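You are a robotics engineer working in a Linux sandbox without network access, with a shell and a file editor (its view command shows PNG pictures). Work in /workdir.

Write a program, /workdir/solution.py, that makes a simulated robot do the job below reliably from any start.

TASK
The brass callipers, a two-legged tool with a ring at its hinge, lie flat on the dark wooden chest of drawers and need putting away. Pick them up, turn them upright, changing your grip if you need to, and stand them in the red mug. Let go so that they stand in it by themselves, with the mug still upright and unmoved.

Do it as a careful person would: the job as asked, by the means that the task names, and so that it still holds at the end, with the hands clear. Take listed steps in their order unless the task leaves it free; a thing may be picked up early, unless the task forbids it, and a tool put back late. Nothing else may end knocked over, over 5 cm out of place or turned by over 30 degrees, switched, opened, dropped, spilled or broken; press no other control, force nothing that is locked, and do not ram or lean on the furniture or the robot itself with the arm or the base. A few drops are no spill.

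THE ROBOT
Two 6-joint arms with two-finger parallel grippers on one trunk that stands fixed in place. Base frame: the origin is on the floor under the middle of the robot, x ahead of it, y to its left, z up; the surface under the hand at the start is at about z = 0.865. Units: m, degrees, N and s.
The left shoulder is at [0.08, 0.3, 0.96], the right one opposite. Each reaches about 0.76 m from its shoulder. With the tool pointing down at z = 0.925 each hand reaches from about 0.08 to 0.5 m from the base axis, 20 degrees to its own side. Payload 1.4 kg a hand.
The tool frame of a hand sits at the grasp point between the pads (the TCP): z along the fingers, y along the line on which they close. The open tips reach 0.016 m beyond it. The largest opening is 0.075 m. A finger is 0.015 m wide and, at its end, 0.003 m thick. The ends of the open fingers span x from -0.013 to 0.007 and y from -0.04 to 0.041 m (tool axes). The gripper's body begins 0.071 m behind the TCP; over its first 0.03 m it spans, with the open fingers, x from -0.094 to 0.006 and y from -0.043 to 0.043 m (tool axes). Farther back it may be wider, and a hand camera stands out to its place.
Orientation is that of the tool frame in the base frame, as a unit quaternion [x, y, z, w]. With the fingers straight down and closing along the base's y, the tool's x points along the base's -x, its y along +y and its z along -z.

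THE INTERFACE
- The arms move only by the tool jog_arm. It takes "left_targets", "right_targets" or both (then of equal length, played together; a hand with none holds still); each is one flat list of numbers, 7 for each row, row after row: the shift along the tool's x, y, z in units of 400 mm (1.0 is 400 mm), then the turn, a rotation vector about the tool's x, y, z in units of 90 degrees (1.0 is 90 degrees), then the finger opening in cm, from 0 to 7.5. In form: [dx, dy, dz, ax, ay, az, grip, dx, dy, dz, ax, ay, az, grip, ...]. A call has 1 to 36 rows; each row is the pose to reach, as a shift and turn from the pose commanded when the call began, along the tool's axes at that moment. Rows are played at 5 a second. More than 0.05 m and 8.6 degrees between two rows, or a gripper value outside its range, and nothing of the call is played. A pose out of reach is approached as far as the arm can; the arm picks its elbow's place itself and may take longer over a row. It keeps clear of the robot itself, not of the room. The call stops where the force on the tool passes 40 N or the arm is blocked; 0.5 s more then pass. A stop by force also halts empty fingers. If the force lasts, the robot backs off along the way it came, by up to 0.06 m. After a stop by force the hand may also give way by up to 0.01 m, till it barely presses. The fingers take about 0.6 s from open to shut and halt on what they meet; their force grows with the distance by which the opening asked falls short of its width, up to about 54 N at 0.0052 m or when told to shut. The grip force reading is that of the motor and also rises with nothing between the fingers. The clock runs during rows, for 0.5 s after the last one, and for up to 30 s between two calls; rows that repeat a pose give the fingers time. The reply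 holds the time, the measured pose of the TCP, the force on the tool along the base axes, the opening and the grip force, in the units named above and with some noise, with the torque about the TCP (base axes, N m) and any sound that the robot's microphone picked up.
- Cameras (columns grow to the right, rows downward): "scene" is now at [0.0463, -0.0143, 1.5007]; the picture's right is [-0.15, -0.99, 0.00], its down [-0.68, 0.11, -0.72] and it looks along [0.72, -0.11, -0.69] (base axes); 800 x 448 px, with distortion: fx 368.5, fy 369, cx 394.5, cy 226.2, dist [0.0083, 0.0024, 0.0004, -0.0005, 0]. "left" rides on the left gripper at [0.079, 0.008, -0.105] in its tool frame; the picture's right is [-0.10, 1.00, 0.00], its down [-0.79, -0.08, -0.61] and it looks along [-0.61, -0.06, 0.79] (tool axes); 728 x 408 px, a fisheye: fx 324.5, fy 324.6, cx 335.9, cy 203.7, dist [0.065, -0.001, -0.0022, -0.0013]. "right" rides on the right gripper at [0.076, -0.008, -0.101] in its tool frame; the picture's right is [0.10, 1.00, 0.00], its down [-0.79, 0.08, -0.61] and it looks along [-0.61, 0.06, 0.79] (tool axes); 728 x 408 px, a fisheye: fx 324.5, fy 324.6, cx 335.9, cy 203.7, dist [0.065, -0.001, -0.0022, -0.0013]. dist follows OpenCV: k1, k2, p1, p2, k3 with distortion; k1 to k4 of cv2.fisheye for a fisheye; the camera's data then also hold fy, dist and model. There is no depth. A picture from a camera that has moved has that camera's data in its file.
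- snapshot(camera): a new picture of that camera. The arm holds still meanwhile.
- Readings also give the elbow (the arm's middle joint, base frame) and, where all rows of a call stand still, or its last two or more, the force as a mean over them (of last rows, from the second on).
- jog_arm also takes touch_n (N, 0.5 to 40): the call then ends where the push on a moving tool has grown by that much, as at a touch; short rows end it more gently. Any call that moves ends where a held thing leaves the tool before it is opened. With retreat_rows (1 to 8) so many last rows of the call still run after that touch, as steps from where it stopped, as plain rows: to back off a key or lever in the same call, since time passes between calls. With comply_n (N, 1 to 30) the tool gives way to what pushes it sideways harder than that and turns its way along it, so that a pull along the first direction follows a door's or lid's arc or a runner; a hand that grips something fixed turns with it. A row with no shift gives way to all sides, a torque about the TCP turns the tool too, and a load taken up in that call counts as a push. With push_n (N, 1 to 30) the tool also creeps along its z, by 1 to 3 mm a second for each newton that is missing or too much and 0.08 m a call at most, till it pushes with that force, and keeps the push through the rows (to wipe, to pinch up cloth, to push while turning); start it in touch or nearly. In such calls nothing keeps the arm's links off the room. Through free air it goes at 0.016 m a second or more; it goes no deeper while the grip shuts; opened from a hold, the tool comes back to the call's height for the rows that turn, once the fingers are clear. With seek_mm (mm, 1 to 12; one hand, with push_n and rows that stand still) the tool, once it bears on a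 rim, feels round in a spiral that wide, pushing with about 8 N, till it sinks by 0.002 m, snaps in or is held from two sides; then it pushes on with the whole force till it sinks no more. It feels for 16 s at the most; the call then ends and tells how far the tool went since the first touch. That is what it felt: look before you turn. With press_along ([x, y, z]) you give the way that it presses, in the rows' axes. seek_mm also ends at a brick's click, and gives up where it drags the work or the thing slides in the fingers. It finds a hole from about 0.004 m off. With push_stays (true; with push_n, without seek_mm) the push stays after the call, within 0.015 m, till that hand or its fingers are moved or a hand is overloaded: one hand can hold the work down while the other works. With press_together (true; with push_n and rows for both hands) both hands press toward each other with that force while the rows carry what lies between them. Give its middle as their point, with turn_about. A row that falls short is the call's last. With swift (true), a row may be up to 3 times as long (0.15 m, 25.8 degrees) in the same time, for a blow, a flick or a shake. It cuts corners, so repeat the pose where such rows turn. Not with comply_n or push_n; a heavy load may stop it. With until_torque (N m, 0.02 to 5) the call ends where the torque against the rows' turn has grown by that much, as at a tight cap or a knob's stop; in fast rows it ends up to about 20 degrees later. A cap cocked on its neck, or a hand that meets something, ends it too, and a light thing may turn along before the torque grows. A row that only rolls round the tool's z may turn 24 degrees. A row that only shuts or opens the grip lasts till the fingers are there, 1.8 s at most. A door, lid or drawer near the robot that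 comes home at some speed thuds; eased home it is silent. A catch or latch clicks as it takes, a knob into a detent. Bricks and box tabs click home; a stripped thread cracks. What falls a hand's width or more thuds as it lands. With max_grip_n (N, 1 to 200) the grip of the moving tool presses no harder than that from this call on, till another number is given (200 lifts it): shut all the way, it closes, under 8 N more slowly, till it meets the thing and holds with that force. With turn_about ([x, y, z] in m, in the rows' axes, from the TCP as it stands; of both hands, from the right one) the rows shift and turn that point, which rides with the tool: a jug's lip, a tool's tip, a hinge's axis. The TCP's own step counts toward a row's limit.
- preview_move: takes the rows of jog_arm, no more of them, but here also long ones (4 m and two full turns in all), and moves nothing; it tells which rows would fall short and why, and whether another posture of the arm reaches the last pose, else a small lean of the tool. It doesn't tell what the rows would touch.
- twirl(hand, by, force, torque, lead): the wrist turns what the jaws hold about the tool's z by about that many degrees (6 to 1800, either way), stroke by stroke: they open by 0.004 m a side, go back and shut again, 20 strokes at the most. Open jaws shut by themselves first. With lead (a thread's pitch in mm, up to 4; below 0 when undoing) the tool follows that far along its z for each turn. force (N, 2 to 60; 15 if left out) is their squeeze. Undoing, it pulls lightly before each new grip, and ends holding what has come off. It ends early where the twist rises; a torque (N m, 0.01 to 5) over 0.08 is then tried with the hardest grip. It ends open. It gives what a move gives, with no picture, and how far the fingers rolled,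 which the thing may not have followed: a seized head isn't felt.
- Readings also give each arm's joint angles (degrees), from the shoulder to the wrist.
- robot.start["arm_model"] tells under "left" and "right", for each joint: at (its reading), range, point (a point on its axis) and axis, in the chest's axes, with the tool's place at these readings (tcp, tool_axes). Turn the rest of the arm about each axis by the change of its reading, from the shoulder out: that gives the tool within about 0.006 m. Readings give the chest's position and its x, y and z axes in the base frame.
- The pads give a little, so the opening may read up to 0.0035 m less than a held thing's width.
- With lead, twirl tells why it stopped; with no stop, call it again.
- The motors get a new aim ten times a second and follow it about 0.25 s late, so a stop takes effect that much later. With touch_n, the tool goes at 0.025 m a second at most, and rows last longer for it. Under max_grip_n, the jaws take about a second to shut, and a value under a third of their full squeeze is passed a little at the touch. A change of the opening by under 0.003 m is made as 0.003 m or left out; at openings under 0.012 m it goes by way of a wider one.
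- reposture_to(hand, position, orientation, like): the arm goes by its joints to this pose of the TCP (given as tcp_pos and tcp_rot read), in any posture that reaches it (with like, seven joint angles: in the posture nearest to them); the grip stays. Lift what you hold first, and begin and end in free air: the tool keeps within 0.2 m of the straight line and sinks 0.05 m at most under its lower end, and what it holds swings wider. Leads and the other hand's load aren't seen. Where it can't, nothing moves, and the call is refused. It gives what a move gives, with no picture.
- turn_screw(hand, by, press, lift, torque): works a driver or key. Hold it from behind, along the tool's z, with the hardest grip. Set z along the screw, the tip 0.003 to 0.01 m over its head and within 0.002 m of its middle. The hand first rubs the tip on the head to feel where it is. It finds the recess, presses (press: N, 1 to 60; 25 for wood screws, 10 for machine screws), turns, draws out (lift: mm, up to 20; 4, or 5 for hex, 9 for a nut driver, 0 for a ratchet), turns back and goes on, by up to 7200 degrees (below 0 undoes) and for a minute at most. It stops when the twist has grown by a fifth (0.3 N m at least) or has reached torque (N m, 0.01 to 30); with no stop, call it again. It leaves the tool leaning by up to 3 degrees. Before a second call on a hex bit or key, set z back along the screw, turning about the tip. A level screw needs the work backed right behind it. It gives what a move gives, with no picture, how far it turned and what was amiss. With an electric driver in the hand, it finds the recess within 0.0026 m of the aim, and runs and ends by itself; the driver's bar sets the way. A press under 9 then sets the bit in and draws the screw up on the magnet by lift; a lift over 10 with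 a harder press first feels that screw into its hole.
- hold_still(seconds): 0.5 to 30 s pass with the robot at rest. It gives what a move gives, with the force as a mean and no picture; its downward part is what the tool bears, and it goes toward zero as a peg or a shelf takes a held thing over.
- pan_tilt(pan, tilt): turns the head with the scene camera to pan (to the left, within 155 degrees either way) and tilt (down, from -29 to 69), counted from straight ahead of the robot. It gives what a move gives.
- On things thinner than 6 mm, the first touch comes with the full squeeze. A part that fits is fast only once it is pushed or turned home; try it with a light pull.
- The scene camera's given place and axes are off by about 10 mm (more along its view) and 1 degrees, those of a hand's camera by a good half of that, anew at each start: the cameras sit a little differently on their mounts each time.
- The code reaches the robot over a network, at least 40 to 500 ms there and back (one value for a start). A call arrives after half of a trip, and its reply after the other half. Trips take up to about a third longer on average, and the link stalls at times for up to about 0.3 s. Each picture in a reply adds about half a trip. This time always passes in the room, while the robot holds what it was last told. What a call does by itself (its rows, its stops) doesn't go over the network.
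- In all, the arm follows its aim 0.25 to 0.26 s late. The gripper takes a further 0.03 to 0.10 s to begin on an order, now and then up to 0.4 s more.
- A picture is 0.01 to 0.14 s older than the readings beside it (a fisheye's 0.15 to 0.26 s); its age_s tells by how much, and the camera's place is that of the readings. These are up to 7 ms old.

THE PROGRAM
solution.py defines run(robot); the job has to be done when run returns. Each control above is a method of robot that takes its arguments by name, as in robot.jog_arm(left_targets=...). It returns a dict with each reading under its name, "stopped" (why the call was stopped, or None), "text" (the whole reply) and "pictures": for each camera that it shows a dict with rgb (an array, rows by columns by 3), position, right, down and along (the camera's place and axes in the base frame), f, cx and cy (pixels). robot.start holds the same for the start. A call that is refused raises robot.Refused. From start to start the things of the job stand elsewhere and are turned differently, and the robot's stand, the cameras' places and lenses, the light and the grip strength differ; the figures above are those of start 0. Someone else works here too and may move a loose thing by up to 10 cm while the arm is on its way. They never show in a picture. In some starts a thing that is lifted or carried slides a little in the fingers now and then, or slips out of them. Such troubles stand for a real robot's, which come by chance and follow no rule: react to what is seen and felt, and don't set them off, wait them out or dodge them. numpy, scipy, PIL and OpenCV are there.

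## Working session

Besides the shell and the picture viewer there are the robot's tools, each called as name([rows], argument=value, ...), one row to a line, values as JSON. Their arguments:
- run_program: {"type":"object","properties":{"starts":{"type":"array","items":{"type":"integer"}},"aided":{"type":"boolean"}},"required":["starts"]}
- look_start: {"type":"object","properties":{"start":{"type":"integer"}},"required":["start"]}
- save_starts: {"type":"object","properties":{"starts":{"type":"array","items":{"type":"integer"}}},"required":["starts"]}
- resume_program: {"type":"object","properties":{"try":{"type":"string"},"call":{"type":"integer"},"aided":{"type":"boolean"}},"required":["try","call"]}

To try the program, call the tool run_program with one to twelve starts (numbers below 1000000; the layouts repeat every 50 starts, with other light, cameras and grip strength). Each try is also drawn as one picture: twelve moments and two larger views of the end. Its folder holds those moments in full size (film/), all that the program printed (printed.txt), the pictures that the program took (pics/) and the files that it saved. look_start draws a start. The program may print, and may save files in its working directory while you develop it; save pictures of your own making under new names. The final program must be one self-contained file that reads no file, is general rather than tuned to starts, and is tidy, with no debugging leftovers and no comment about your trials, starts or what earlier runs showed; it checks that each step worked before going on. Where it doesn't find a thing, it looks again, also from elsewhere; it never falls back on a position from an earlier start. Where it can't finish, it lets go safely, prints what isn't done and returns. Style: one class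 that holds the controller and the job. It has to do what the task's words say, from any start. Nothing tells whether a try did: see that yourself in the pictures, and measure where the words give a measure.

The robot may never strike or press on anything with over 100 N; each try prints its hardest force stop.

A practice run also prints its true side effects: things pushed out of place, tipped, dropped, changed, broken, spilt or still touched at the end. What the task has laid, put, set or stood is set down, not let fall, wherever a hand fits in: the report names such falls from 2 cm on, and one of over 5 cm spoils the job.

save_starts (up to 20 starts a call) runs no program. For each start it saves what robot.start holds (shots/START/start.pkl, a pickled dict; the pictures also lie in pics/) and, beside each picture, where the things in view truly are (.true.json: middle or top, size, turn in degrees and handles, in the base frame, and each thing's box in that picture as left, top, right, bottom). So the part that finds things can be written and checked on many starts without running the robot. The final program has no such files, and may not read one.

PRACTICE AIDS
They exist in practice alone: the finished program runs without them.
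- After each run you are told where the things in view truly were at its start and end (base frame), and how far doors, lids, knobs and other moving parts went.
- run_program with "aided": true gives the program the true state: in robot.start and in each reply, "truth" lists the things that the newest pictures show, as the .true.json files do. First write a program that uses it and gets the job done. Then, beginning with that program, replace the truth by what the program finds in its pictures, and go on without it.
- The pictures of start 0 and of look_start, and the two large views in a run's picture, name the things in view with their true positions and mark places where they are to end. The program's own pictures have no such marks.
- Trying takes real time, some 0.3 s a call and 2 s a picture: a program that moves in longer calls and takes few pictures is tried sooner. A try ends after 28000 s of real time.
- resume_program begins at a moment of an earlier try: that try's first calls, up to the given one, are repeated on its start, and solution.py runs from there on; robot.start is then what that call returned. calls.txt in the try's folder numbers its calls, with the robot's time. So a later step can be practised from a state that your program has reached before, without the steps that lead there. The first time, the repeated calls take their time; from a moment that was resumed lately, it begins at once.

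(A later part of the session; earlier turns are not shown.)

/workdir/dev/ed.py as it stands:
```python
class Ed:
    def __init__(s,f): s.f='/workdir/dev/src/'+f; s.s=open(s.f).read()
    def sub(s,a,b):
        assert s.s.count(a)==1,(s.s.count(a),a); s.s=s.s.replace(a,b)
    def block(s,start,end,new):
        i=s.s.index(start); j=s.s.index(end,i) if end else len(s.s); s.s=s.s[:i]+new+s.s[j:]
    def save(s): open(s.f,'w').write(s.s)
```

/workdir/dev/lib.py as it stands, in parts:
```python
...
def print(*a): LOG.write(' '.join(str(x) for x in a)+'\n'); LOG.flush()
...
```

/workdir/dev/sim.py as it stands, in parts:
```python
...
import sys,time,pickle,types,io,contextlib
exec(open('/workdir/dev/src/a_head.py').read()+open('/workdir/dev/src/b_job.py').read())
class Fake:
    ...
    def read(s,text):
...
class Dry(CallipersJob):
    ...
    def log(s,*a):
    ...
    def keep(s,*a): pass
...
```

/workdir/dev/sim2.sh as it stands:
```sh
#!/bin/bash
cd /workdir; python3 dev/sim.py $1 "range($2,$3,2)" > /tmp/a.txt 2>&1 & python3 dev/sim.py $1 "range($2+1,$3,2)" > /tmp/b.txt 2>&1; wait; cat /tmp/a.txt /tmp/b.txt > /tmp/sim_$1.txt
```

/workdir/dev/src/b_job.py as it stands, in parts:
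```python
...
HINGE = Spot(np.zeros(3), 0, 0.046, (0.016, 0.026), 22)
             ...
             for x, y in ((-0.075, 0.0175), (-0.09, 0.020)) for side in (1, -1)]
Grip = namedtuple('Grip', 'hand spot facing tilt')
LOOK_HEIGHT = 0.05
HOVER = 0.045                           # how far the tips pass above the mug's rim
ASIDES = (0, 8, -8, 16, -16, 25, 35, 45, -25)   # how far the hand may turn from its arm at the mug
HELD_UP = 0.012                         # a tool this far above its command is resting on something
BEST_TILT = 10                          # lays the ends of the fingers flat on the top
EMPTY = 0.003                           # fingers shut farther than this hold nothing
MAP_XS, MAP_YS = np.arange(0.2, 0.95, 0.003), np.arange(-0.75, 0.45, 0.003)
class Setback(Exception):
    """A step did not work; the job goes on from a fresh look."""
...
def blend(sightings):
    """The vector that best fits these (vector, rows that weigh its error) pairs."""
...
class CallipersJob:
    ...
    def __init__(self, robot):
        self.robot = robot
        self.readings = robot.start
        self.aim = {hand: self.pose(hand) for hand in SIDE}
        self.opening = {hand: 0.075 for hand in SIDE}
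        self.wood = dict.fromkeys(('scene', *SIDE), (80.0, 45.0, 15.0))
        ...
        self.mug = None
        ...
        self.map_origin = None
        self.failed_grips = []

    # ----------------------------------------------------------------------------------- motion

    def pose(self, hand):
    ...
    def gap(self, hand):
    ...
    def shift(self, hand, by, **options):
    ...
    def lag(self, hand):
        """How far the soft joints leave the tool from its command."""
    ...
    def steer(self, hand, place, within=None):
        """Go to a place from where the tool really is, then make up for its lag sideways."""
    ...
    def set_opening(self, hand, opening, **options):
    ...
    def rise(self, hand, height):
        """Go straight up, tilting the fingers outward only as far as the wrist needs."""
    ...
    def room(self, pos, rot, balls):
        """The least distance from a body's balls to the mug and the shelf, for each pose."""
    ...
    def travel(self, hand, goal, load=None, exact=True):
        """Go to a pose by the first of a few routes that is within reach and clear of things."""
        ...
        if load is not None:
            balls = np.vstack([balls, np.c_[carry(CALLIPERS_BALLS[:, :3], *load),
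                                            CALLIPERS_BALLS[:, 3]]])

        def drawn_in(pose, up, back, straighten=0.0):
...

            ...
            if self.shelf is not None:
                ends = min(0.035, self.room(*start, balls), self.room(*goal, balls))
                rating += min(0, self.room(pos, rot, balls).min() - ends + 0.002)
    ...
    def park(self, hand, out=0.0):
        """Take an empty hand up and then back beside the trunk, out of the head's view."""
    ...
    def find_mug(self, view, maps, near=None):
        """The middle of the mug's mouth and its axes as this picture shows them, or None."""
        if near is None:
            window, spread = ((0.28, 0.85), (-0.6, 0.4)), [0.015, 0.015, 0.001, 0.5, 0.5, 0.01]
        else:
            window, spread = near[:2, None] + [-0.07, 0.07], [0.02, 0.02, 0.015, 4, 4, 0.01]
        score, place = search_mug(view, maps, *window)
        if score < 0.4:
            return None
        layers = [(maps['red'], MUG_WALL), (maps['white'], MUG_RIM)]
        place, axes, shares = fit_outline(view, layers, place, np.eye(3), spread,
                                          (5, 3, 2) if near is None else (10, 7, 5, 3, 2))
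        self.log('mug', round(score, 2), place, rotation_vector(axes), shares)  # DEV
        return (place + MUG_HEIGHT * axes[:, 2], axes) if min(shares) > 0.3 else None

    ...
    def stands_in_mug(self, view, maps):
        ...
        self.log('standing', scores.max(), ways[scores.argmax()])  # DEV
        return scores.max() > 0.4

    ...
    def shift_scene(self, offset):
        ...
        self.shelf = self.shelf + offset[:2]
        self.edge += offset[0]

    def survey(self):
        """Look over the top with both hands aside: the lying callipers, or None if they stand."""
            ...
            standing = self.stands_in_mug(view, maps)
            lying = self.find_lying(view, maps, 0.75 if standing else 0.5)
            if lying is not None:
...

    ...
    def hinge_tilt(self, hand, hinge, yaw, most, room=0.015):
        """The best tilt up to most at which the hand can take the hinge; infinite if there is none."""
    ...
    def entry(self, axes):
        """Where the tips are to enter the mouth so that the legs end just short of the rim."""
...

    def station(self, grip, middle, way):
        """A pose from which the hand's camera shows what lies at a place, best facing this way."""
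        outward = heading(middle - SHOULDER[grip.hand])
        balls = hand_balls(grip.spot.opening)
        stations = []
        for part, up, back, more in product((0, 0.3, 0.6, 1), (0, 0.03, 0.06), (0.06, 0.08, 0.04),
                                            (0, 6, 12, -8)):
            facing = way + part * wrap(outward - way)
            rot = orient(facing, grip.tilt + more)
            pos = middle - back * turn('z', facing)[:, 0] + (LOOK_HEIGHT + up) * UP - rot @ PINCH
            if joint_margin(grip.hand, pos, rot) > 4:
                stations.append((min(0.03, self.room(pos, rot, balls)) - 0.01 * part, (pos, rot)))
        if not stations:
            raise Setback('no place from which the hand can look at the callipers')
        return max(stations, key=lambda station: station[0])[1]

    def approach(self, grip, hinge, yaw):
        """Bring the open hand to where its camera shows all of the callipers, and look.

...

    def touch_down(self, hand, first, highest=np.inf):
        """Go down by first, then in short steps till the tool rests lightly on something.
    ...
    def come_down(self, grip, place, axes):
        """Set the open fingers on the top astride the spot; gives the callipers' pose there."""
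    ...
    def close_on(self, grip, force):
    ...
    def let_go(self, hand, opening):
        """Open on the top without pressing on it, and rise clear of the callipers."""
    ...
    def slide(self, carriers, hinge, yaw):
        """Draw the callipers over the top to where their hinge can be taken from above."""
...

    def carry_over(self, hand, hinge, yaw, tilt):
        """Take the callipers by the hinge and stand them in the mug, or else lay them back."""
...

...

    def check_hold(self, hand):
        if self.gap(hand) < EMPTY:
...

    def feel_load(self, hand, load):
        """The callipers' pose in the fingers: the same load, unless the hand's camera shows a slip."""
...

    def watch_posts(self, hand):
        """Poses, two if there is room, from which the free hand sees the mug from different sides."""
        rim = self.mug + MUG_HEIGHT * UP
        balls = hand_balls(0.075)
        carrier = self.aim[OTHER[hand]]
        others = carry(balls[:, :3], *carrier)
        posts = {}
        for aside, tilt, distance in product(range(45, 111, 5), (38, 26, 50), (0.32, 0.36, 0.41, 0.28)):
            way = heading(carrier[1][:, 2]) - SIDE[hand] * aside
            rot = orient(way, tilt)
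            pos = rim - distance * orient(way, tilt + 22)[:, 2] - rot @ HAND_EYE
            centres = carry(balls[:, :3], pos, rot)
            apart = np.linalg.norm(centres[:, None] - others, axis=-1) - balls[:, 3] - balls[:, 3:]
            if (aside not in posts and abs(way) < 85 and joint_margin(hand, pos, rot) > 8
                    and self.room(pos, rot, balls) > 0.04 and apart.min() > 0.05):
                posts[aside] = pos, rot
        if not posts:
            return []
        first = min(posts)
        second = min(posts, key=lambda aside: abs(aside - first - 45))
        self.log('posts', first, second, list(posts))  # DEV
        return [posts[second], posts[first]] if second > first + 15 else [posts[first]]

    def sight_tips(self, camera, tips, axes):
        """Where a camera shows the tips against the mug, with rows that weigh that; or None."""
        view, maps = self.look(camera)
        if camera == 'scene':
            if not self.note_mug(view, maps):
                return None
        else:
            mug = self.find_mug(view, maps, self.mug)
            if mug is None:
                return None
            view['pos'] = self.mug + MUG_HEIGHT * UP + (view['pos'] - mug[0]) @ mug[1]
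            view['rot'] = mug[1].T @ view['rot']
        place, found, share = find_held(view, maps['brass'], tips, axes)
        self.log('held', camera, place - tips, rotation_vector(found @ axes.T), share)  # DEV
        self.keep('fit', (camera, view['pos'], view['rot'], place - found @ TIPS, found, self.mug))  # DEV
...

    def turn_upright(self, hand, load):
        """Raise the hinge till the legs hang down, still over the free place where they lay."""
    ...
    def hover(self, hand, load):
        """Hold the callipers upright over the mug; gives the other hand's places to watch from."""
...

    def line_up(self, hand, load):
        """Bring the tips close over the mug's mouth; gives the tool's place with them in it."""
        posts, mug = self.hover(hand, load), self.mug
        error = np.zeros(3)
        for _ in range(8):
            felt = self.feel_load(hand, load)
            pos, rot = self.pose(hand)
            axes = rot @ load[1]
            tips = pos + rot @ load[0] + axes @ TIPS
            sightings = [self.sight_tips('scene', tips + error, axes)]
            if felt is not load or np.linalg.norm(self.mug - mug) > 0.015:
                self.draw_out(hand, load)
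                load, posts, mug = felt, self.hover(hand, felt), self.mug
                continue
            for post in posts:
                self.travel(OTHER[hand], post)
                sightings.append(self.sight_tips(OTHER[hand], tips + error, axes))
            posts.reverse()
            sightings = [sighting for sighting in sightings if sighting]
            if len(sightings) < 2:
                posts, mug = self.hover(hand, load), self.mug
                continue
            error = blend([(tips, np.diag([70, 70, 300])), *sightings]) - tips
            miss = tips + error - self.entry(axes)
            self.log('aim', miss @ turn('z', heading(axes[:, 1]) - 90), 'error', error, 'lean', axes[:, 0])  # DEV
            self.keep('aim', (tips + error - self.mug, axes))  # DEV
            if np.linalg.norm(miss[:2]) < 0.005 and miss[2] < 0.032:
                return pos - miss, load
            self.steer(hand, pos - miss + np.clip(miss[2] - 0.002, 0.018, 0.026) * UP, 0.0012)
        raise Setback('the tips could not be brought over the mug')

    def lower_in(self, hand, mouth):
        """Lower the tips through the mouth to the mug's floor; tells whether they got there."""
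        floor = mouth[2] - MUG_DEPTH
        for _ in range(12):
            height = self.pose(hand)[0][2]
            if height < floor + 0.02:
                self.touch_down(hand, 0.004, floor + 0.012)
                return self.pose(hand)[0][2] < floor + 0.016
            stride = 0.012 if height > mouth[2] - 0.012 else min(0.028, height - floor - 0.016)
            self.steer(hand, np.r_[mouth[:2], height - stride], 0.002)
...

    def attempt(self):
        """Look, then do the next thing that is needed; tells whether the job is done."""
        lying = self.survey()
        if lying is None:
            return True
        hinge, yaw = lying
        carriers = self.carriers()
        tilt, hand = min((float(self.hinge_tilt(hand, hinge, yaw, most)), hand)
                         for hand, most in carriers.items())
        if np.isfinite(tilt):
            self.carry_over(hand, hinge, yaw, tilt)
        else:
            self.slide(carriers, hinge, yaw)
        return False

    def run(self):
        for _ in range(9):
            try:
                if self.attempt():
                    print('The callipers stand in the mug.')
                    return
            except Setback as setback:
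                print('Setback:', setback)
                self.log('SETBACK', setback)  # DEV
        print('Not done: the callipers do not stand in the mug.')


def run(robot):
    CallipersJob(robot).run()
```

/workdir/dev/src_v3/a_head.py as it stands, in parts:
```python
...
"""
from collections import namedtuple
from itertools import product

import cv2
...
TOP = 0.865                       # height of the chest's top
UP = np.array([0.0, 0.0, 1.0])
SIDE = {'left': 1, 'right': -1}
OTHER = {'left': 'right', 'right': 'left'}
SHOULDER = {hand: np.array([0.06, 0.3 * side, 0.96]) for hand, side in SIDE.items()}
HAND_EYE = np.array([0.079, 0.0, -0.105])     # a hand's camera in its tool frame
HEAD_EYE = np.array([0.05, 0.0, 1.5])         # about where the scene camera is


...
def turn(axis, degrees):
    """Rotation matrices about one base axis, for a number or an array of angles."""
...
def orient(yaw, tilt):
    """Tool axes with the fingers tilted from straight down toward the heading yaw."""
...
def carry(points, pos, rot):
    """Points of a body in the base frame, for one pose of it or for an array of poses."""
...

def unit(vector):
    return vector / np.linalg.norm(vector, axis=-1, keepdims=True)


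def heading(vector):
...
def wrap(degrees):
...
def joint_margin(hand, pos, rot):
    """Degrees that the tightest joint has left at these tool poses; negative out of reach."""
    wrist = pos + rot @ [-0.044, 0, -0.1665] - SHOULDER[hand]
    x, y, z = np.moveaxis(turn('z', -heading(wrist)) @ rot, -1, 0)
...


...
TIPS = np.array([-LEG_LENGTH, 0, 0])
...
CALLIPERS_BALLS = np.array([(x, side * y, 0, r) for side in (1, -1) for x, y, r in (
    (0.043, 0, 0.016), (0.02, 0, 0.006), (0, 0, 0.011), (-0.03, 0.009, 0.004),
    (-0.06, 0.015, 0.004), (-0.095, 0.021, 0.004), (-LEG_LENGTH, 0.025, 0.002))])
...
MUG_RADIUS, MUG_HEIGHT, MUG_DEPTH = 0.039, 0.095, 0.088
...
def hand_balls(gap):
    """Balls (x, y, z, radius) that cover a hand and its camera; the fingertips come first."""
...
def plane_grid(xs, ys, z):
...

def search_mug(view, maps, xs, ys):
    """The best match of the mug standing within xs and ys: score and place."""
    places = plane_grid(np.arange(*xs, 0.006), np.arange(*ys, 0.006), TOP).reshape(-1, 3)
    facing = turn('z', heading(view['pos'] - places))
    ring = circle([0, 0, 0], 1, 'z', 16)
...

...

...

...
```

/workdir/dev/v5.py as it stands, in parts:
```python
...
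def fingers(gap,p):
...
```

```bash
cd /workdir; cp -r dev/src dev/src_v4; cat > dev/e1.py <<'E'
import sys; sys.path.insert(0,'/workdir/dev')
from ed import Ed
a=Ed('a_head.py')
a.sub("""HEAD_EYE = np.array([0.05, 0.0, 1.5])         # about where the scene camera is
""","""WRIST = np.array([-0.044, 0.0, -0.1665])      # and its wrist
""")
a.sub("wrist = pos + rot @ [-0.044, 0, -0.1665] - SHOULDER[hand]","wrist = pos + rot @ WRIST - SHOULDER[hand]")
a.sub('''def search_mug(view, maps, xs, ys):
    """The best match of the mug standing within xs and ys: score and place."""
    places = plane_grid(np.arange(*xs, 0.006), np.arange(*ys, 0.006), TOP).reshape(-1, 3)
''','''def search_mug(view, maps, places):
    """The best match of the mug standing at one of these places: score and place."""
''')
a.sub('''def unit(vector):''','''def carry_balls(balls, pos, rot):
    return np.c_[carry(balls[:, :3], pos, rot), balls[:, 3]]


def unit(vector):''')
a.save()
e=Ed('b_job.py')
e.sub("""Grip = namedtuple('Grip', 'hand spot facing tilt')
""","""Grip = namedtuple('Grip', 'hand spot facing tilt')
Hold = namedtuple('Hold', 'hand taken load')    # the tool's pose at the grip, and theirs in the tool
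""")
e.sub("""        self.failed_grips = []

""","""        self.berth = 0.06                 # room to keep; less once a hand has checked the head's view
        self.failed_grips = []
        self.hold = None

""")
e.sub("""            balls = np.vstack([balls, np.c_[carry(CALLIPERS_BALLS[:, :3], *load),
                                            CALLIPERS_BALLS[:, 3]]])
""","""            balls = np.vstack([balls, carry_balls(CALLIPERS_BALLS, *load)])
""")
e.sub("ends = min(0.035, self.room(*start, balls)","ends = min(self.berth, self.room(*start, balls)")
e.block("        if near is None:\n            window","        if score < 0.4:\n","""        if near is None:
            places = plane_grid(np.arange(0.28, 0.85, 0.006), np.arange(-0.6, 0.4, 0.006), TOP)
            spread = [0.015, 0.015, 0.001, 0.5, 0.5, 0.01]
        else:
            ray, span = unit(near - view['pos']), np.arange(-0.06, 0.061, 0.004)
            aside = unit(np.cross(ray, UP))
            shifts = np.stack(np.meshgrid(span[5::5], span, span), -1)
            places = near + shifts @ [ray, aside, np.cross(aside, ray)]
            spread = [0.02, 0.02, 0.015, 4, 4, 0.01]
        score, place = search_mug(view, maps, places.reshape(-1, 3))
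""")
e.sub("""        self.edge += offset[0]
""","""        self.edge += offset[0]
        self.berth = 0.035
""")
e.sub("0.75 if standing else 0.5","0.8 if standing else 0.5")
e.sub("return scores.max() > 0.4","return scores.max() > 0.38")
e.block("    def station(self","    def approach(",'''    def station(self, grip, middle, way):
        """A pose from which the hand's camera shows all that lies round a place, best facing so."""
        outward = heading(middle - SHOULDER[grip.hand])
        balls = hand_balls(grip.spot.opening)
        stations = []
        for part, height, tilt in product((0, 0.3, 0.6, 1), (0.16, 0.19, 0.22), range(4, 47, 6)):
            facing = way + part * wrap(outward - way)
            rot = orient(facing, tilt)
            back = 0.125 + height * np.tan(np.radians(tilt + 4))
            pos = middle - back * turn('z', facing)[:, 0] + height * UP - rot @ HAND_EYE
            if joint_margin(grip.hand, pos, rot) > 5:
                flaws = 0.01 * part + 0.05 * height + 0.0002 * abs(tilt - BEST_TILT)
                stations.append((min(self.berth, self.room(pos, rot, balls)) - flaws, (pos, rot)))
        if not stations:
            raise Setback('no place from which the hand can look at the callipers')
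        return max(stations, key=lambda station: station[0])[1]

''')
e.block("    def carry_over(self","    def check_hold(",'''    def take(self, hand, hinge, yaw, tilt):
        """Take the callipers by the hinge and lift them off the top."""
        grip = Grip(hand, HINGE, 0, tilt)
        place, axes, _ = self.approach(grip, hinge, yaw)
        tilt = self.hinge_tilt(hand, place, heading(axes[:, 0]), self.carriers().get(hand, 0), 0.005)
        if not np.isfinite(tilt):
            raise Setback('the hinge is out of reach')
        place, axes = self.come_down(grip._replace(tilt=tilt), place, axes)
        pos, rot = self.pose(hand)
        self.hold = Hold(hand, (pos, rot), ((place - pos) @ rot * [1, 0, 1], rot.T @ axes))
        self.close_on(grip, 200)
        self.rise(hand, 0.05)

    def lay_back(self):
        """End a carry that went wrong: what is still held goes back to where it was taken."""
        hand, (pos, rot), load = self.hold
        if self.gap(hand) > EMPTY and self.pose(hand)[0][2] > pos[2] + 0.01:
            self.park(OTHER[hand])
            self.draw_out(hand, load)
            self.travel(hand, (pos + 0.03 * UP, rot), load, exact=False)
            if np.linalg.norm(self.pose(hand)[0] - pos) > 0.055:
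                raise Setback('the callipers could not be brought back')
            self.touch_down(hand, 0.02, pos[2] + 0.004)
        self.let_go(hand, HINGE.opening)
        self.hold = None

    def draw_out(self, hand, load):
        """Lift the held callipers clear of the mug if they are in it or close above it."""
        pos, rot = self.pose(hand)
        tips = pos + rot @ (load[0] + load[1] @ TIPS) - self.mug - MUG_HEIGHT * UP
        if np.linalg.norm(tips[:2]) < 0.06 and tips[2] < HOVER - 0.015:
            self.shift(hand, (HOVER - tips[2]) * UP, step=0.01, exact=False)

''')
e.block("    def watch_posts(self","    def sight_tips(",'''    def watch_posts(self, hand):
        """Two lists of poses from which the free hand sees the mug from different sides."""
        rim = self.mug + MUG_HEIGHT * UP
        balls = hand_balls(0.075)
        pos, rot = self.aim[OTHER[hand]]
        forearm = np.linspace(pos + rot @ WRIST, self.readings[OTHER[hand] + '_elbow'], 8)
        other = np.vstack([carry_balls(balls, pos, rot), np.c_[forearm, np.full(8, 0.05)]])
        other = np.vstack([other - [0, 0, down, 0] for down in (0, 0.07, 0.14)])
        behind = heading(rot[:, 2])
        posts = {}
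        for aside, tilt, distance in product(range(40, 121, 5), (33, 22, 42), (0.33, 0.37, 0.29, 0.42)):
            way = behind - SIDE[hand] * aside
            rot = orient(way, tilt)
            pos = rim - distance * orient(way, tilt + 27)[:, 2] - rot @ HAND_EYE
            centres = carry(balls[:, :3], pos, rot)[:, None]
            apart = np.linalg.norm(centres - other[:, :3], axis=-1) - other[:, 3] - balls[:, 3:]
            if (abs(way) < 85 and joint_margin(hand, pos, rot) > 8 and apart.min() > 0.055
                    and self.room(pos, rot, balls) > 0.04):
                posts.setdefault((aside, tilt), (pos, rot))
        if not posts:
            raise Setback('no place from which the free hand can watch')
        first = min(posts)[0]
        self.log('posts', [sorted(posts, key=lambda key: abs(key[0] - aside))[:3] for aside in (first + 45, first)])  # DEV
        return [[posts[key] for key in sorted(posts, key=lambda key: abs(key[0] - aside))[:4]]
                for aside in (first + 45, first)]

    def watch(self, hand, posts, tips, axes):
        """Sight the tips from the first of these posts that serves, and keep that one first."""
        for _ in posts:
            self.travel(hand, posts[0], exact=False)
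            sighting = self.sight_tips(hand, tips, axes)
            if sighting:
                return sighting
            posts.append(posts.pop(0))
        return None

''')
e.block("    def line_up(self","    def attempt(",'''    def line_up(self, hand, load):
        """Bring the tips close over the mug's mouth; gives the tool's place with them in it."""
        sides, mug = self.hover(hand, load), self.mug
        error = np.zeros(3)
        for _ in range(8):
            felt = self.feel_load(hand, load)
            pos, rot = self.pose(hand)
            axes = rot @ load[1]
            tips = pos + rot @ load[0] + axes @ TIPS
            sightings = [self.sight_tips('scene', tips + error, axes)]
            if felt is not load or np.linalg.norm(self.mug - mug) > 0.015:
                self.draw_out(hand, load)
                load, sides, mug = felt, self.hover(hand, felt), self.mug
                continue
            sightings += [self.watch(OTHER[hand], posts, tips + error, axes) for posts in sides]
            sides.reverse()
            sightings = [sighting for sighting in sightings if sighting]
            if len(sightings) < 2:
                break
            error = blend([(tips, np.diag([70, 70, 300])), *sightings]) - tips
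            miss = tips + error - self.entry(axes)
            self.log('aim', miss @ turn('z', heading(axes[:, 1]) - 90), 'error', error, 'lean', axes[:, 0])  # DEV
            self.keep('aim', (tips + error - self.mug, axes))  # DEV
            if np.linalg.norm(miss[:2]) < 0.005 and miss[2] < 0.032:
                return pos - miss, load
            self.steer(hand, pos - miss + np.clip(miss[2] - 0.002, 0.02, 0.026) * UP, 0.0012)
        raise Setback('the tips could not be brought over the mug')

    def lower_in(self, hand, mouth, load):
        """Lower the tips through the mouth to the mug's floor; tells whether they got there.

        A tip that lands on the rim holds the tool up or turns the callipers in the fingers.
        """
        floor = mouth[2] - MUG_DEPTH
        for _ in range(12):
            height = self.pose(hand)[0][2]
            if height < floor + 0.02:
                self.touch_down(hand, 0.004, floor + 0.012)
                return self.pose(hand)[0][2] < floor + 0.016
            stride = 0.012 if height > mouth[2] - 0.012 else min(0.028, height - floor - 0.016)
            self.steer(hand, np.r_[mouth[:2], height - stride], 0.002)
            inside = self.pose(hand)[0][2] < mouth[2] - 0.006
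            if self.lag(hand)[2] > HELD_UP or inside and self.feel_load(hand, load) is not load:
                break
        return False

    def stand(self):
        """Turn the callipers upright, lower them to the mug's floor and leave them there."""
        hand = self.hold.hand
        load = self.feel_load(hand, self.hold.load)
        self.turn_upright(hand, load)
        for _ in range(3):
            mouth, load = self.line_up(hand, self.feel_load(hand, load))
            if self.lower_in(hand, mouth, load):
                self.log('floor', self.pose(hand)[0][2] - mouth[2] + MUG_DEPTH)  # DEV
                self.set_opening(hand, 0.05, max_grip_n=200)
                self.hold = None
                back = unit(self.aim[hand][1][:, 2] * [1, 1, 0])
                self.shift(hand, 0.015 * UP - 0.08 * back, step=0.015)
                return
            self.log('TROUBLE not in')  # DEV
            self.draw_out(hand, load)
        raise Setback('the callipers did not go into the mug')

''')
e.block("    def attempt(","\n\ndef run(robot)",'''    def attempt(self):
        """Look, then do the next thing that is needed; tells whether the job is done."""
        if self.hold:
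            self.lay_back()
        lying = self.survey()
        if lying is None:
            return True
        hinge, yaw = lying
        carriers = self.carriers()
        tilt, hand = min((float(self.hinge_tilt(hand, hinge, yaw, most)), hand)
                         for hand, most in carriers.items())
        if np.isfinite(tilt):
            self.take(hand, hinge, yaw, tilt)
            self.stand()
        else:
            self.slide(carriers, hinge, yaw)
        return False

    def wind_up(self):
        """Put down what is still held and take both hands away."""
        with suppress(Setback, self.robot.Refused):
            if self.hold:
                self.lay_back()
        with suppress(Setback, self.robot.Refused):
            if self.hold:
                self.let_go(self.hold.hand, HINGE.opening)
            for hand in SIDE:
                self.park(hand)

    def run(self):
        for _ in range(ATTEMPTS):
            try:
                if self.attempt():
                    print('The callipers stand in the mug.')
                    return
            except (Setback, self.robot.Refused) as setback:
                print('Setback:', setback)
                self.log('SETBACK', setback)  # DEV
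        self.wind_up()
        print('Not done: the callipers were not seen standing in the mug.')
''')
e.sub("EMPTY = 0.003 ","ATTEMPTS = 16\nEMPTY = 0.003 ")
e.save()
a=Ed('a_head.py'); a.sub("from collections import namedtuple\n","from collections import namedtuple\nfrom contextlib import suppress\n"); a.save()
E
python dev/e1.py; grep -n "HEAD_EYE" dev/src/*.py dev/*.py | head; dev/build.sh; cat dev/sim.py
```

```text
dev/e1.py:4:a.sub("""HEAD_EYE = np.array([0.05, 0.0, 1.5])         # about where the scene camera is
1318 solution.py
# kinematic dry run of the job's logic on made-up layouts (perfect arm and perception)
import os; os.environ['OMP_NUM_THREADS']=os.environ['OPENBLAS_NUM_THREADS']='1'
import sys,time,pickle,types,io,contextlib
exec(open('/workdir/dev/src/a_head.py').read()+open('/workdir/dev/src/b_job.py').read())
class Fake:
    class Refused(Exception): pass
    def __init__(s,w):
        s.w=w; s.p={h:(np.array([0.306,0.3*k,0.885]),orient(0,0)) for h,k in SIDE.items()}; s.gap={h:0.075 for h in SIDE}; s.held=None; s.start=s.read(''); s.worst=1
    def read(s,text):
        r={'stopped':None,'text':text,'head pan, tilt':(0,55)}
        for h in SIDE:
            p,R=s.p[h]; p=p.copy(); p[2]+=max(0,TOP-(p+R@PINCH)[2])
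            if s.held and s.held[0]==h:
                t=p+R@(s.held[1]+s.held[2]@TIPS)
                if (R@s.held[2])[2,0]>0.8 and np.linalg.norm(t[:2]-s.w['mug'][:2])<0.03: p[2]+=max(0,TOP+0.007-t[2])
            r[h+'_tcp_pos']=p; r[h+'_tcp_rot']=Rotation.from_matrix(R).as_quat(); r[h+'_finger_gap']=s.gap[h]
        return r
    def jog_arm(s,max_grip_n=None,**kw):
        (k,rows),=kw.items(); h=k.split('_')[0]; p0,R0=s.p[h]; text=''
        for row in np.reshape(rows,(-1,7)):
            p,R=p0+R0@row[:3]*0.4,R0@rotation(row[3:6]*90)
            if joint_margin(h,p,R)<-1: text='out of reach'
            s.p[h]=p,R
        r=s.read(text); p=r[h+'_tcp_pos']; w=s.w
        if row[6]==0 and not s.held:
            s.held=(h,(w['hinge']-p)@R,R.T@w['axes']); s.gap[h]=0.021 if np.linalg.norm((p+R@PINCH-w['hinge'])[:2])<0.012 else 0.008
        if s.held and s.held[0]==h:
            w['hinge'],w['axes']=p+R@s.held[1],R@s.held[2]
            if row[6]>0: s.held=None
        if row[6]>0: s.gap[h]=row[6]/100
        return s.read(text)
    def pan_tilt(s,**k): return s.read('')
class Dry(CallipersJob):
    notes=[]
    def log(s,*a):
        if a[0]=='posts': s.posts='%d/%d'%a[1:3]
        if a[0]=='plan': s.notes.append('%s %s f%d t%d ->%s yaw %.0f (%.1f)'%(a[2][0][0],(a[2][1][:2]*1000).round().astype(int).tolist(),a[2][2],a[2][3],(a[3][-1]).round(2).tolist(),a[4][1],a[1]))
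    def keep(s,*a): pass
    def look(s,c): return None,{'white':None}
    def note_mug(s,*a):
        w=s.robot.w; s.mug=w['mug']; ways=turn('z',w['handle']+np.array([-10,0,10]))[:,:2,0]
        s.columns=np.array([[*s.mug[:2],MUG_RADIUS,TOP+MUG_HEIGHT]]+[[*(s.mug[:2]+way*o),0.013,TOP+0.087] for way in ways for o in (0.05,0.065)]); return True
    def stands_in_mug(s,*a): return s.robot.w['axes'][2,0]>0.8
    def find_lying(s,*a):
        w=s.robot.w; return None if s.stands_in_mug() else (np.r_[w['hinge'][:2],LYING_HEIGHT],heading(w['axes'][:,0]))
    def map_top(s,*a):
        w=s.robot.w; g=plane_grid(MAP_XS,MAP_YS,TOP); s.map_origin=g[0,0]; u,v=g[...,0]-w['cx'],g[...,1]-w['cy']
        t=((abs(u+0.08)<0.014)&(v<-0.105)&(v>-0.22))|(np.hypot(u+0.08,v+0.25)<0.05)|(np.hypot(u+0.09,v+0.4)<0.05)|(np.hypot(g[...,0]-s.mug[0],g[...,1]-s.mug[1])<0.04)|((u>0.055)&(v>-0.01))|(u>0.26)|(v>0.31)
        own=carry(CALLIPERS_BALLS[:,:3],w['hinge'],w['axes']); t&=(np.linalg.norm(g[...,None,:]-own,axis=-1)-CALLIPERS_BALLS[:,3]).min(-1)>0.018
        s.clutter=ndimage.distance_transform_edt(~t)*0.003; s.pale=0*s.clutter
    def inspect(s,*a): w=s.robot.w; return w['hinge'].copy(),w['axes']
    follow=inspect
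    def feel_load(s,hand,load): return load
    def sight_tips(s,camera,tips,axes): return tips,np.eye(3)/0.001
    def hover(s,hand,load):
        r=CallipersJob.hover(s,hand,load)
        s.notes.append('%s lean %.0f grip %.0f posts %s'%(hand,np.degrees(np.arcsin((s.pose(hand)[1]@load[1])[2,2])),np.degrees(np.arcsin(load[1][2,0])),s.posts if r else 'NOWATCH')); return r
def world(seed,mode):
    g=np.random.default_rng(seed); cx,cy=g.choice([0.523,0.573,0.623]),g.choice([-0.02,-0.07,-0.12])
    while True:
        mug=np.array([cx+g.uniform(-0.175,-0.01),cy+g.uniform(0.076,0.246),TOP]); hinge=np.array([cx+0.0345,cy,LYING_HEIGHT]); yaw=0.; handle=g.uniform(0,360)
        d=turn('z',g.uniform(0,360))[:,0]*g.uniform(0.04,0.1)
        if mode=='cal': hinge+=d; yaw=g.uniform(-20,20)
        if mode=='mug': mug+=d
        if mode=='drop': hinge[:2]=cx+g.uniform(-0.19,0.03),cy+g.uniform(-0.08,0.2); yaw=g.uniform(-180,180)
        pts=carry(CALLIPERS_BALLS[:,:3],hinge,turn('z',yaw)); hd=mug+turn('z',handle)[:,0]*0.065
        if (np.linalg.norm((pts-mug)[:,:2],axis=1)-CALLIPERS_BALLS[:,3]).min()>0.05 and np.linalg.norm((pts-hd)[:,:2],axis=1).min()>0.025 and mug[0]>cx-0.18 and mug[1]<cy+0.26 and pts[:,0].min()>cx-0.23 and not ((abs(pts[:,0]-cx+0.08)<0.025)&(pts[:,1]<cy-0.095)).any(): break
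    return dict(cx=cx,cy=cy,mug=mug,hinge=hinge,axes=turn('z',yaw),handle=handle)
if __name__=='__main__':
  mode=sys.argv[1]
  for seed in eval(sys.argv[2]):
    w=world(seed,mode); d='%d c(%.2f,%.2f) mug(%.2f,%.2f,%.0f) cal(%.2f,%.2f,%.0f)'%(seed,w['cx'],w['cy'],*w['mug'][:2],w['handle'],*w['hinge'][:2],heading(w['axes'][:,0]))
    front_edge=lambda v:w['cx']-0.22; shelf_corner=lambda *a:np.array([w['cx']-0.09,w['cy']+0.305])
    j=Dry(Fake(w)); j.notes=['']; o=io.StringIO(); t0=time.time()
    with contextlib.redirect_stdout(o): j.run()
    out=o.getvalue().strip().split('\n'); ok=out[-1].startswith('The callipers stand')
    print('ok  ' if ok and len(out)==1 else 'OK* ' if ok else 'FAIL',d,' | '.join(j.notes),sorted(set(x[9:] for x in out[:-1])) or '','%.0fs'%(time.time()-t0),flush=True)
```

```bash
cd /workdir; python - <<'E'
s=open('dev/sim.py').read()
s=s.replace("r[h+'_finger_gap']=s.gap[h]\n","r[h+'_finger_gap']=s.gap[h]; r[h+'_elbow']=elbow(h,p,R)\n")
s=s.replace("class Fake:","""def elbow(hand,pos,rot):
    wrist=pos+rot@WRIST-SHOULDER[hand]; T=turn('z',heading(wrist)); z=(T.T@rot)[:,2]; pitch=np.arctan2(z[0],z[2])
    out=np.hypot(*wrist[:2])-0.02-0.074*np.sin(pitch); rise=wrist[2]-0.074*np.cos(pitch); u,l=0.264,0.2523
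    c=np.clip((out**2+rise**2-u*u-l*l)/(2*u*l),-1,1); sh=np.arctan2(out,rise)-np.arctan2(l*np.sin(np.arccos(c)),u+l*c)
    return SHOULDER[hand]+T@[0.02+u*np.sin(sh),0,u*np.cos(sh)]
class Fake:""")
s=s.replace("s.posts='%d/%d'%a[1:3]","s.posts='%s/%s'%(a[1][1][0],a[1][0][0])")
open('dev/sim.py','w').write(s)
E
time dev/sim2.sh base 0 40; cut -c1-230 /tmp/sim_base.txt | sed -E 's/c\(.{9}\) //; s/cal\([^)]*\)//' | sort -k2 -n
```

```text
ok   0 c(0.62,-0.07) mug(0.49,0.01,6)   | r [-90, -20] f0 t22 ->[0.52, -0.14] yaw 0 (2.8) | right lean 11 grip 10 posts (40, 42)/(85, 33)  1s
ok   1 c(0.57,-0.07) mug(0.55,0.03,342)   | r [-90, -20] f0 t14 ->[0.5, -0.11] yaw 0 (1.1) | right lean 11 grip 10 posts (40, 42)/(85, 42)  4s
ok   2 c(0.62,-0.02) mug(0.50,0.19,33)   | r [-90, -20] f0 t26 ->[0.49, -0.09] yaw 60 (3.3) | right lean 11 grip 10 posts (40, 42)/(85, 33)  2s
ok   3 c(0.62,-0.02) mug(0.49,0.19,210)   | r [-90, -20] f0 t26 ->[0.49, -0.09] yaw 60 (3.3) | right lean 11 grip 10 posts (65, 33)/(110, 33)  2s
ok   4 c(0.62,-0.12) mug(0.53,0.12,29)   | r [-90, -20] f0 t18 ->[0.54, -0.19] yaw 0 (1.9) | right lean 11 grip 10 posts (40, 42)/(85, 33)  3s
ok   5 c(0.62,-0.12) mug(0.58,0.04,103)   | r [-90, -20] f0 t18 ->[0.54, -0.19] yaw 0 (1.9) | right lean 11 grip 10 posts (40, 42)/(85, 42)  3s
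ok   6 c(0.57,-0.07) mug(0.45,0.07,135)   | r [-90, -20] f0 t14 ->[0.5, -0.11] yaw 0 (1.1) | right lean 11 grip 10 posts (45, 42)/(90, 33)  4s
ok   7 c(0.62,-0.07) mug(0.60,0.14,81)   | r [-90, 20] f0 t30 ->[0.51, -0.14] yaw 50 (3.0) | right lean 8 grip 8 posts (40, 33)/(85, 42)  3s
ok   8 c(0.62,-0.02) mug(0.61,0.11,284)   | r [-90, -20] f0 t26 ->[0.49, -0.09] yaw 60 (3.3) | right lean 10 grip 10 posts (40, 33)/(85, 42)  4s
ok   9 c(0.57,-0.12) mug(0.45,0.06,280)   | r [-75, -18] f0 t10 ->[0.52, -0.15] yaw 0 (0.9) | right lean 11 grip 10 posts (45, 42)/(90, 33)  4s
ok   10 c(0.62,-0.12) mug(0.48,0.10,54)   | r [-90, -20] f0 t18 ->[0.54, -0.19] yaw 0 (1.9) | right lean 11 grip 10 posts (45, 42)/(90, 33)  3s
ok   11 c(0.52,-0.02) mug(0.43,0.16,10)   | r [-90, -20] f0 t6 ->[0.48, -0.08] yaw 0 (0.8) | right lean 11 grip 10 posts (50, 42)/(95, 33)  6s
ok   12 c(0.57,-0.02) mug(0.55,0.09,65)   | r [-90, -20] f0 t18 ->[0.49, -0.08] yaw 0 (1.6) | right lean 11 grip 10 posts (40, 42)/(85, 42)  5s
ok   13 c(0.62,-0.12) mug(0.59,0.09,94)   | r [-90, -20] f0 t18 ->[0.54, -0.19] yaw 0 (1.9) | right lean 11 grip 10 posts (40, 33)/(85, 42)  3s
ok   14 c(0.52,-0.12) mug(0.41,0.08,310)   | r [-75, 18] f0 t6 ->[0.51, -0.13] yaw 0 (0.5) | right lean 11 grip 10 posts (50, 42)/(95, 33)  5s
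ok   15 c(0.62,-0.12) mug(0.58,0.01,16)   | r [-90, -20] f0 t18 ->[0.54, -0.19] yaw 0 (1.9) | right lean 11 grip 10 posts (40, 42)/(85, 42)  3s
ok   16 c(0.57,-0.07) mug(0.47,0.02,125)   | r [-90, -20] f0 t14 ->[0.5, -0.11] yaw 0 (1.1) | right lean 11 grip 10 posts (45, 42)/(90, 33)  2s
ok   17 c(0.62,-0.12) mug(0.47,0.05,133)   | r [-90, -20] f0 t18 ->[0.54, -0.19] yaw 0 (1.9) | right lean 11 grip 10 posts (45, 42)/(90, 33)  3s
ok   18 c(0.62,-0.07) mug(0.57,0.05,30)   | r [-90, -20] f0 t22 ->[0.52, -0.14] yaw 0 (2.8) | right lean 11 grip 10 posts (40, 42)/(85, 33)  3s
ok   19 c(0.57,-0.07) mug(0.55,0.05,22)   | r [-90, -20] f0 t14 ->[0.5, -0.11] yaw 0 (1.1) | right lean 11 grip 10 posts (40, 42)/(85, 42)  4s
ok   20 c(0.62,-0.02) mug(0.52,0.08,188)   | r [-90, -20] f0 t26 ->[0.49, -0.09] yaw 60 (3.3) | right lean 11 grip 10 posts (55, 42)/(100, 33)  1s
ok   21 c(0.52,-0.12) mug(0.45,0.08,32)   | r [-75, 18] f0 t6 ->[0.51, -0.13] yaw 0 (0.5) | right lean 11 grip 10 posts (45, 42)/(90, 33)  5s
ok   22 c(0.62,-0.07) mug(0.48,0.02,235)   | r [-90, -20] f0 t22 ->[0.52, -0.14] yaw 10 (2.8) | right lean 11 grip 10 posts (40, 33)/(85, 42)  1s
ok   23 c(0.52,-0.12) mug(0.45,-0.02,41)   | r [-75, -18] f0 t6 ->[0.51, -0.13] yaw 0 (0.5) | right lean 11 grip 10 posts (45, 42)/(90, 33)  2s
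ok   24 c(0.57,-0.02) mug(0.46,0.15,182)   | r [-90, -20] f0 t18 ->[0.49, -0.08] yaw 0 (1.6) | right lean 11 grip 10 posts (50, 42)/(95, 33)  5s
ok   25 c(0.57,-0.02) mug(0.40,0.09,132)   | r [-90, -20] f0 t18 ->[0.49, -0.08] yaw 0 (1.6) | right lean 11 grip 10 posts (55, 42)/(100, 33)  5s
ok   26 c(0.62,-0.07) mug(0.49,0.02,257)   | r [-90, -20] f0 t22 ->[0.52, -0.14] yaw 20 (3.9) | right lean 11 grip 10 posts (40, 42)/(85, 33)  1s
ok   27 c(0.52,-0.12) mug(0.40,-0.02,116)   | r [-75, -18] f0 t6 ->[0.51, -0.13] yaw 0 (0.5) | right lean 11 grip 10 posts (45, 42)/(90, 33)  3s
ok   28 c(0.57,-0.12) mug(0.54,0.09,12)   | r [-75, -18] f0 t10 ->[0.52, -0.15] yaw 0 (0.9) | right lean 11 grip 10 posts (40, 42)/(85, 42)  4s
ok   29 c(0.62,-0.02) mug(0.53,0.14,95)   | r [-90, -20] f0 t26 ->[0.49, -0.09] yaw 60 (3.3) | right lean 11 grip 10 posts (40, 42)/(85, 33)  2s
ok   30 c(0.52,-0.02) mug(0.42,0.07,213)   | r [-90, -20] f0 t6 ->[0.48, -0.08] yaw 0 (0.8) | right lean 11 grip 10 posts (75, 42)/(120, 33)  3s
ok   31 c(0.57,-0.12) mug(0.41,0.07,170)   | r [-75, -18] f0 t10 ->[0.52, -0.15] yaw 0 (0.9) | right lean 11 grip 10 posts (50, 42)/(95, 33)  4s
ok   32 c(0.62,-0.02) mug(0.54,0.12,116)   | r [-90, -20] f0 t26 ->[0.49, -0.09] yaw 60 (3.3) | right lean 11 grip 10 posts (40, 42)/(85, 33)  2s
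ok   33 c(0.62,-0.07) mug(0.54,0.16,92)   | r [-90, -20] f0 t22 ->[0.52, -0.14] yaw 0 (2.8) | right lean 11 grip 10 posts (40, 42)/(85, 33)  3s
ok   34 c(0.52,-0.02) mug(0.49,0.10,234)   | r [-90, -20] f0 t6 ->[0.48, -0.08] yaw 0 (2.1) | right lean 11 grip 10 posts (75, 42)/(120, 33)  3s
ok   35 c(0.52,-0.07) mug(0.42,0.16,341)   | r [-75, -18] f0 t6 ->[0.5, -0.1] yaw 0 (0.7) | right lean 11 grip 10 posts (50, 42)/(95, 33)  6s
ok   36 c(0.57,-0.02) mug(0.46,0.21,145)   | r [-90, -20] f0 t18 ->[0.49, -0.08] yaw 0 (1.6) | right lean 11 grip 10 posts (45, 42)/(90, 33)  5s
ok   37 c(0.52,-0.12) mug(0.51,-0.03,66)   | r [-90, -20] f0 t14 ->[0.51, -0.15] yaw 0 (0.8) | right lean 11 grip 10 posts (40, 42)/(80, 42)  3s
ok   38 c(0.52,-0.07) mug(0.39,0.13,228)   | r [-75, -18] f0 t6 ->[0.5, -0.1] yaw 0 (0.7) | right lean 11 grip 10 posts (80, 42)/(120, 33)  6s
ok   39 c(0.62,-0.07) mug(0.54,0.03,110)   | r [-90, -20] f0 t22 ->[0.52, -0.14] yaw 0 (2.8) | right lean 11 grip 10 posts (40, 42)/(85, 33)  1s
real	1m9.815s
user	2m4.343s
sys	0m7.857s
```

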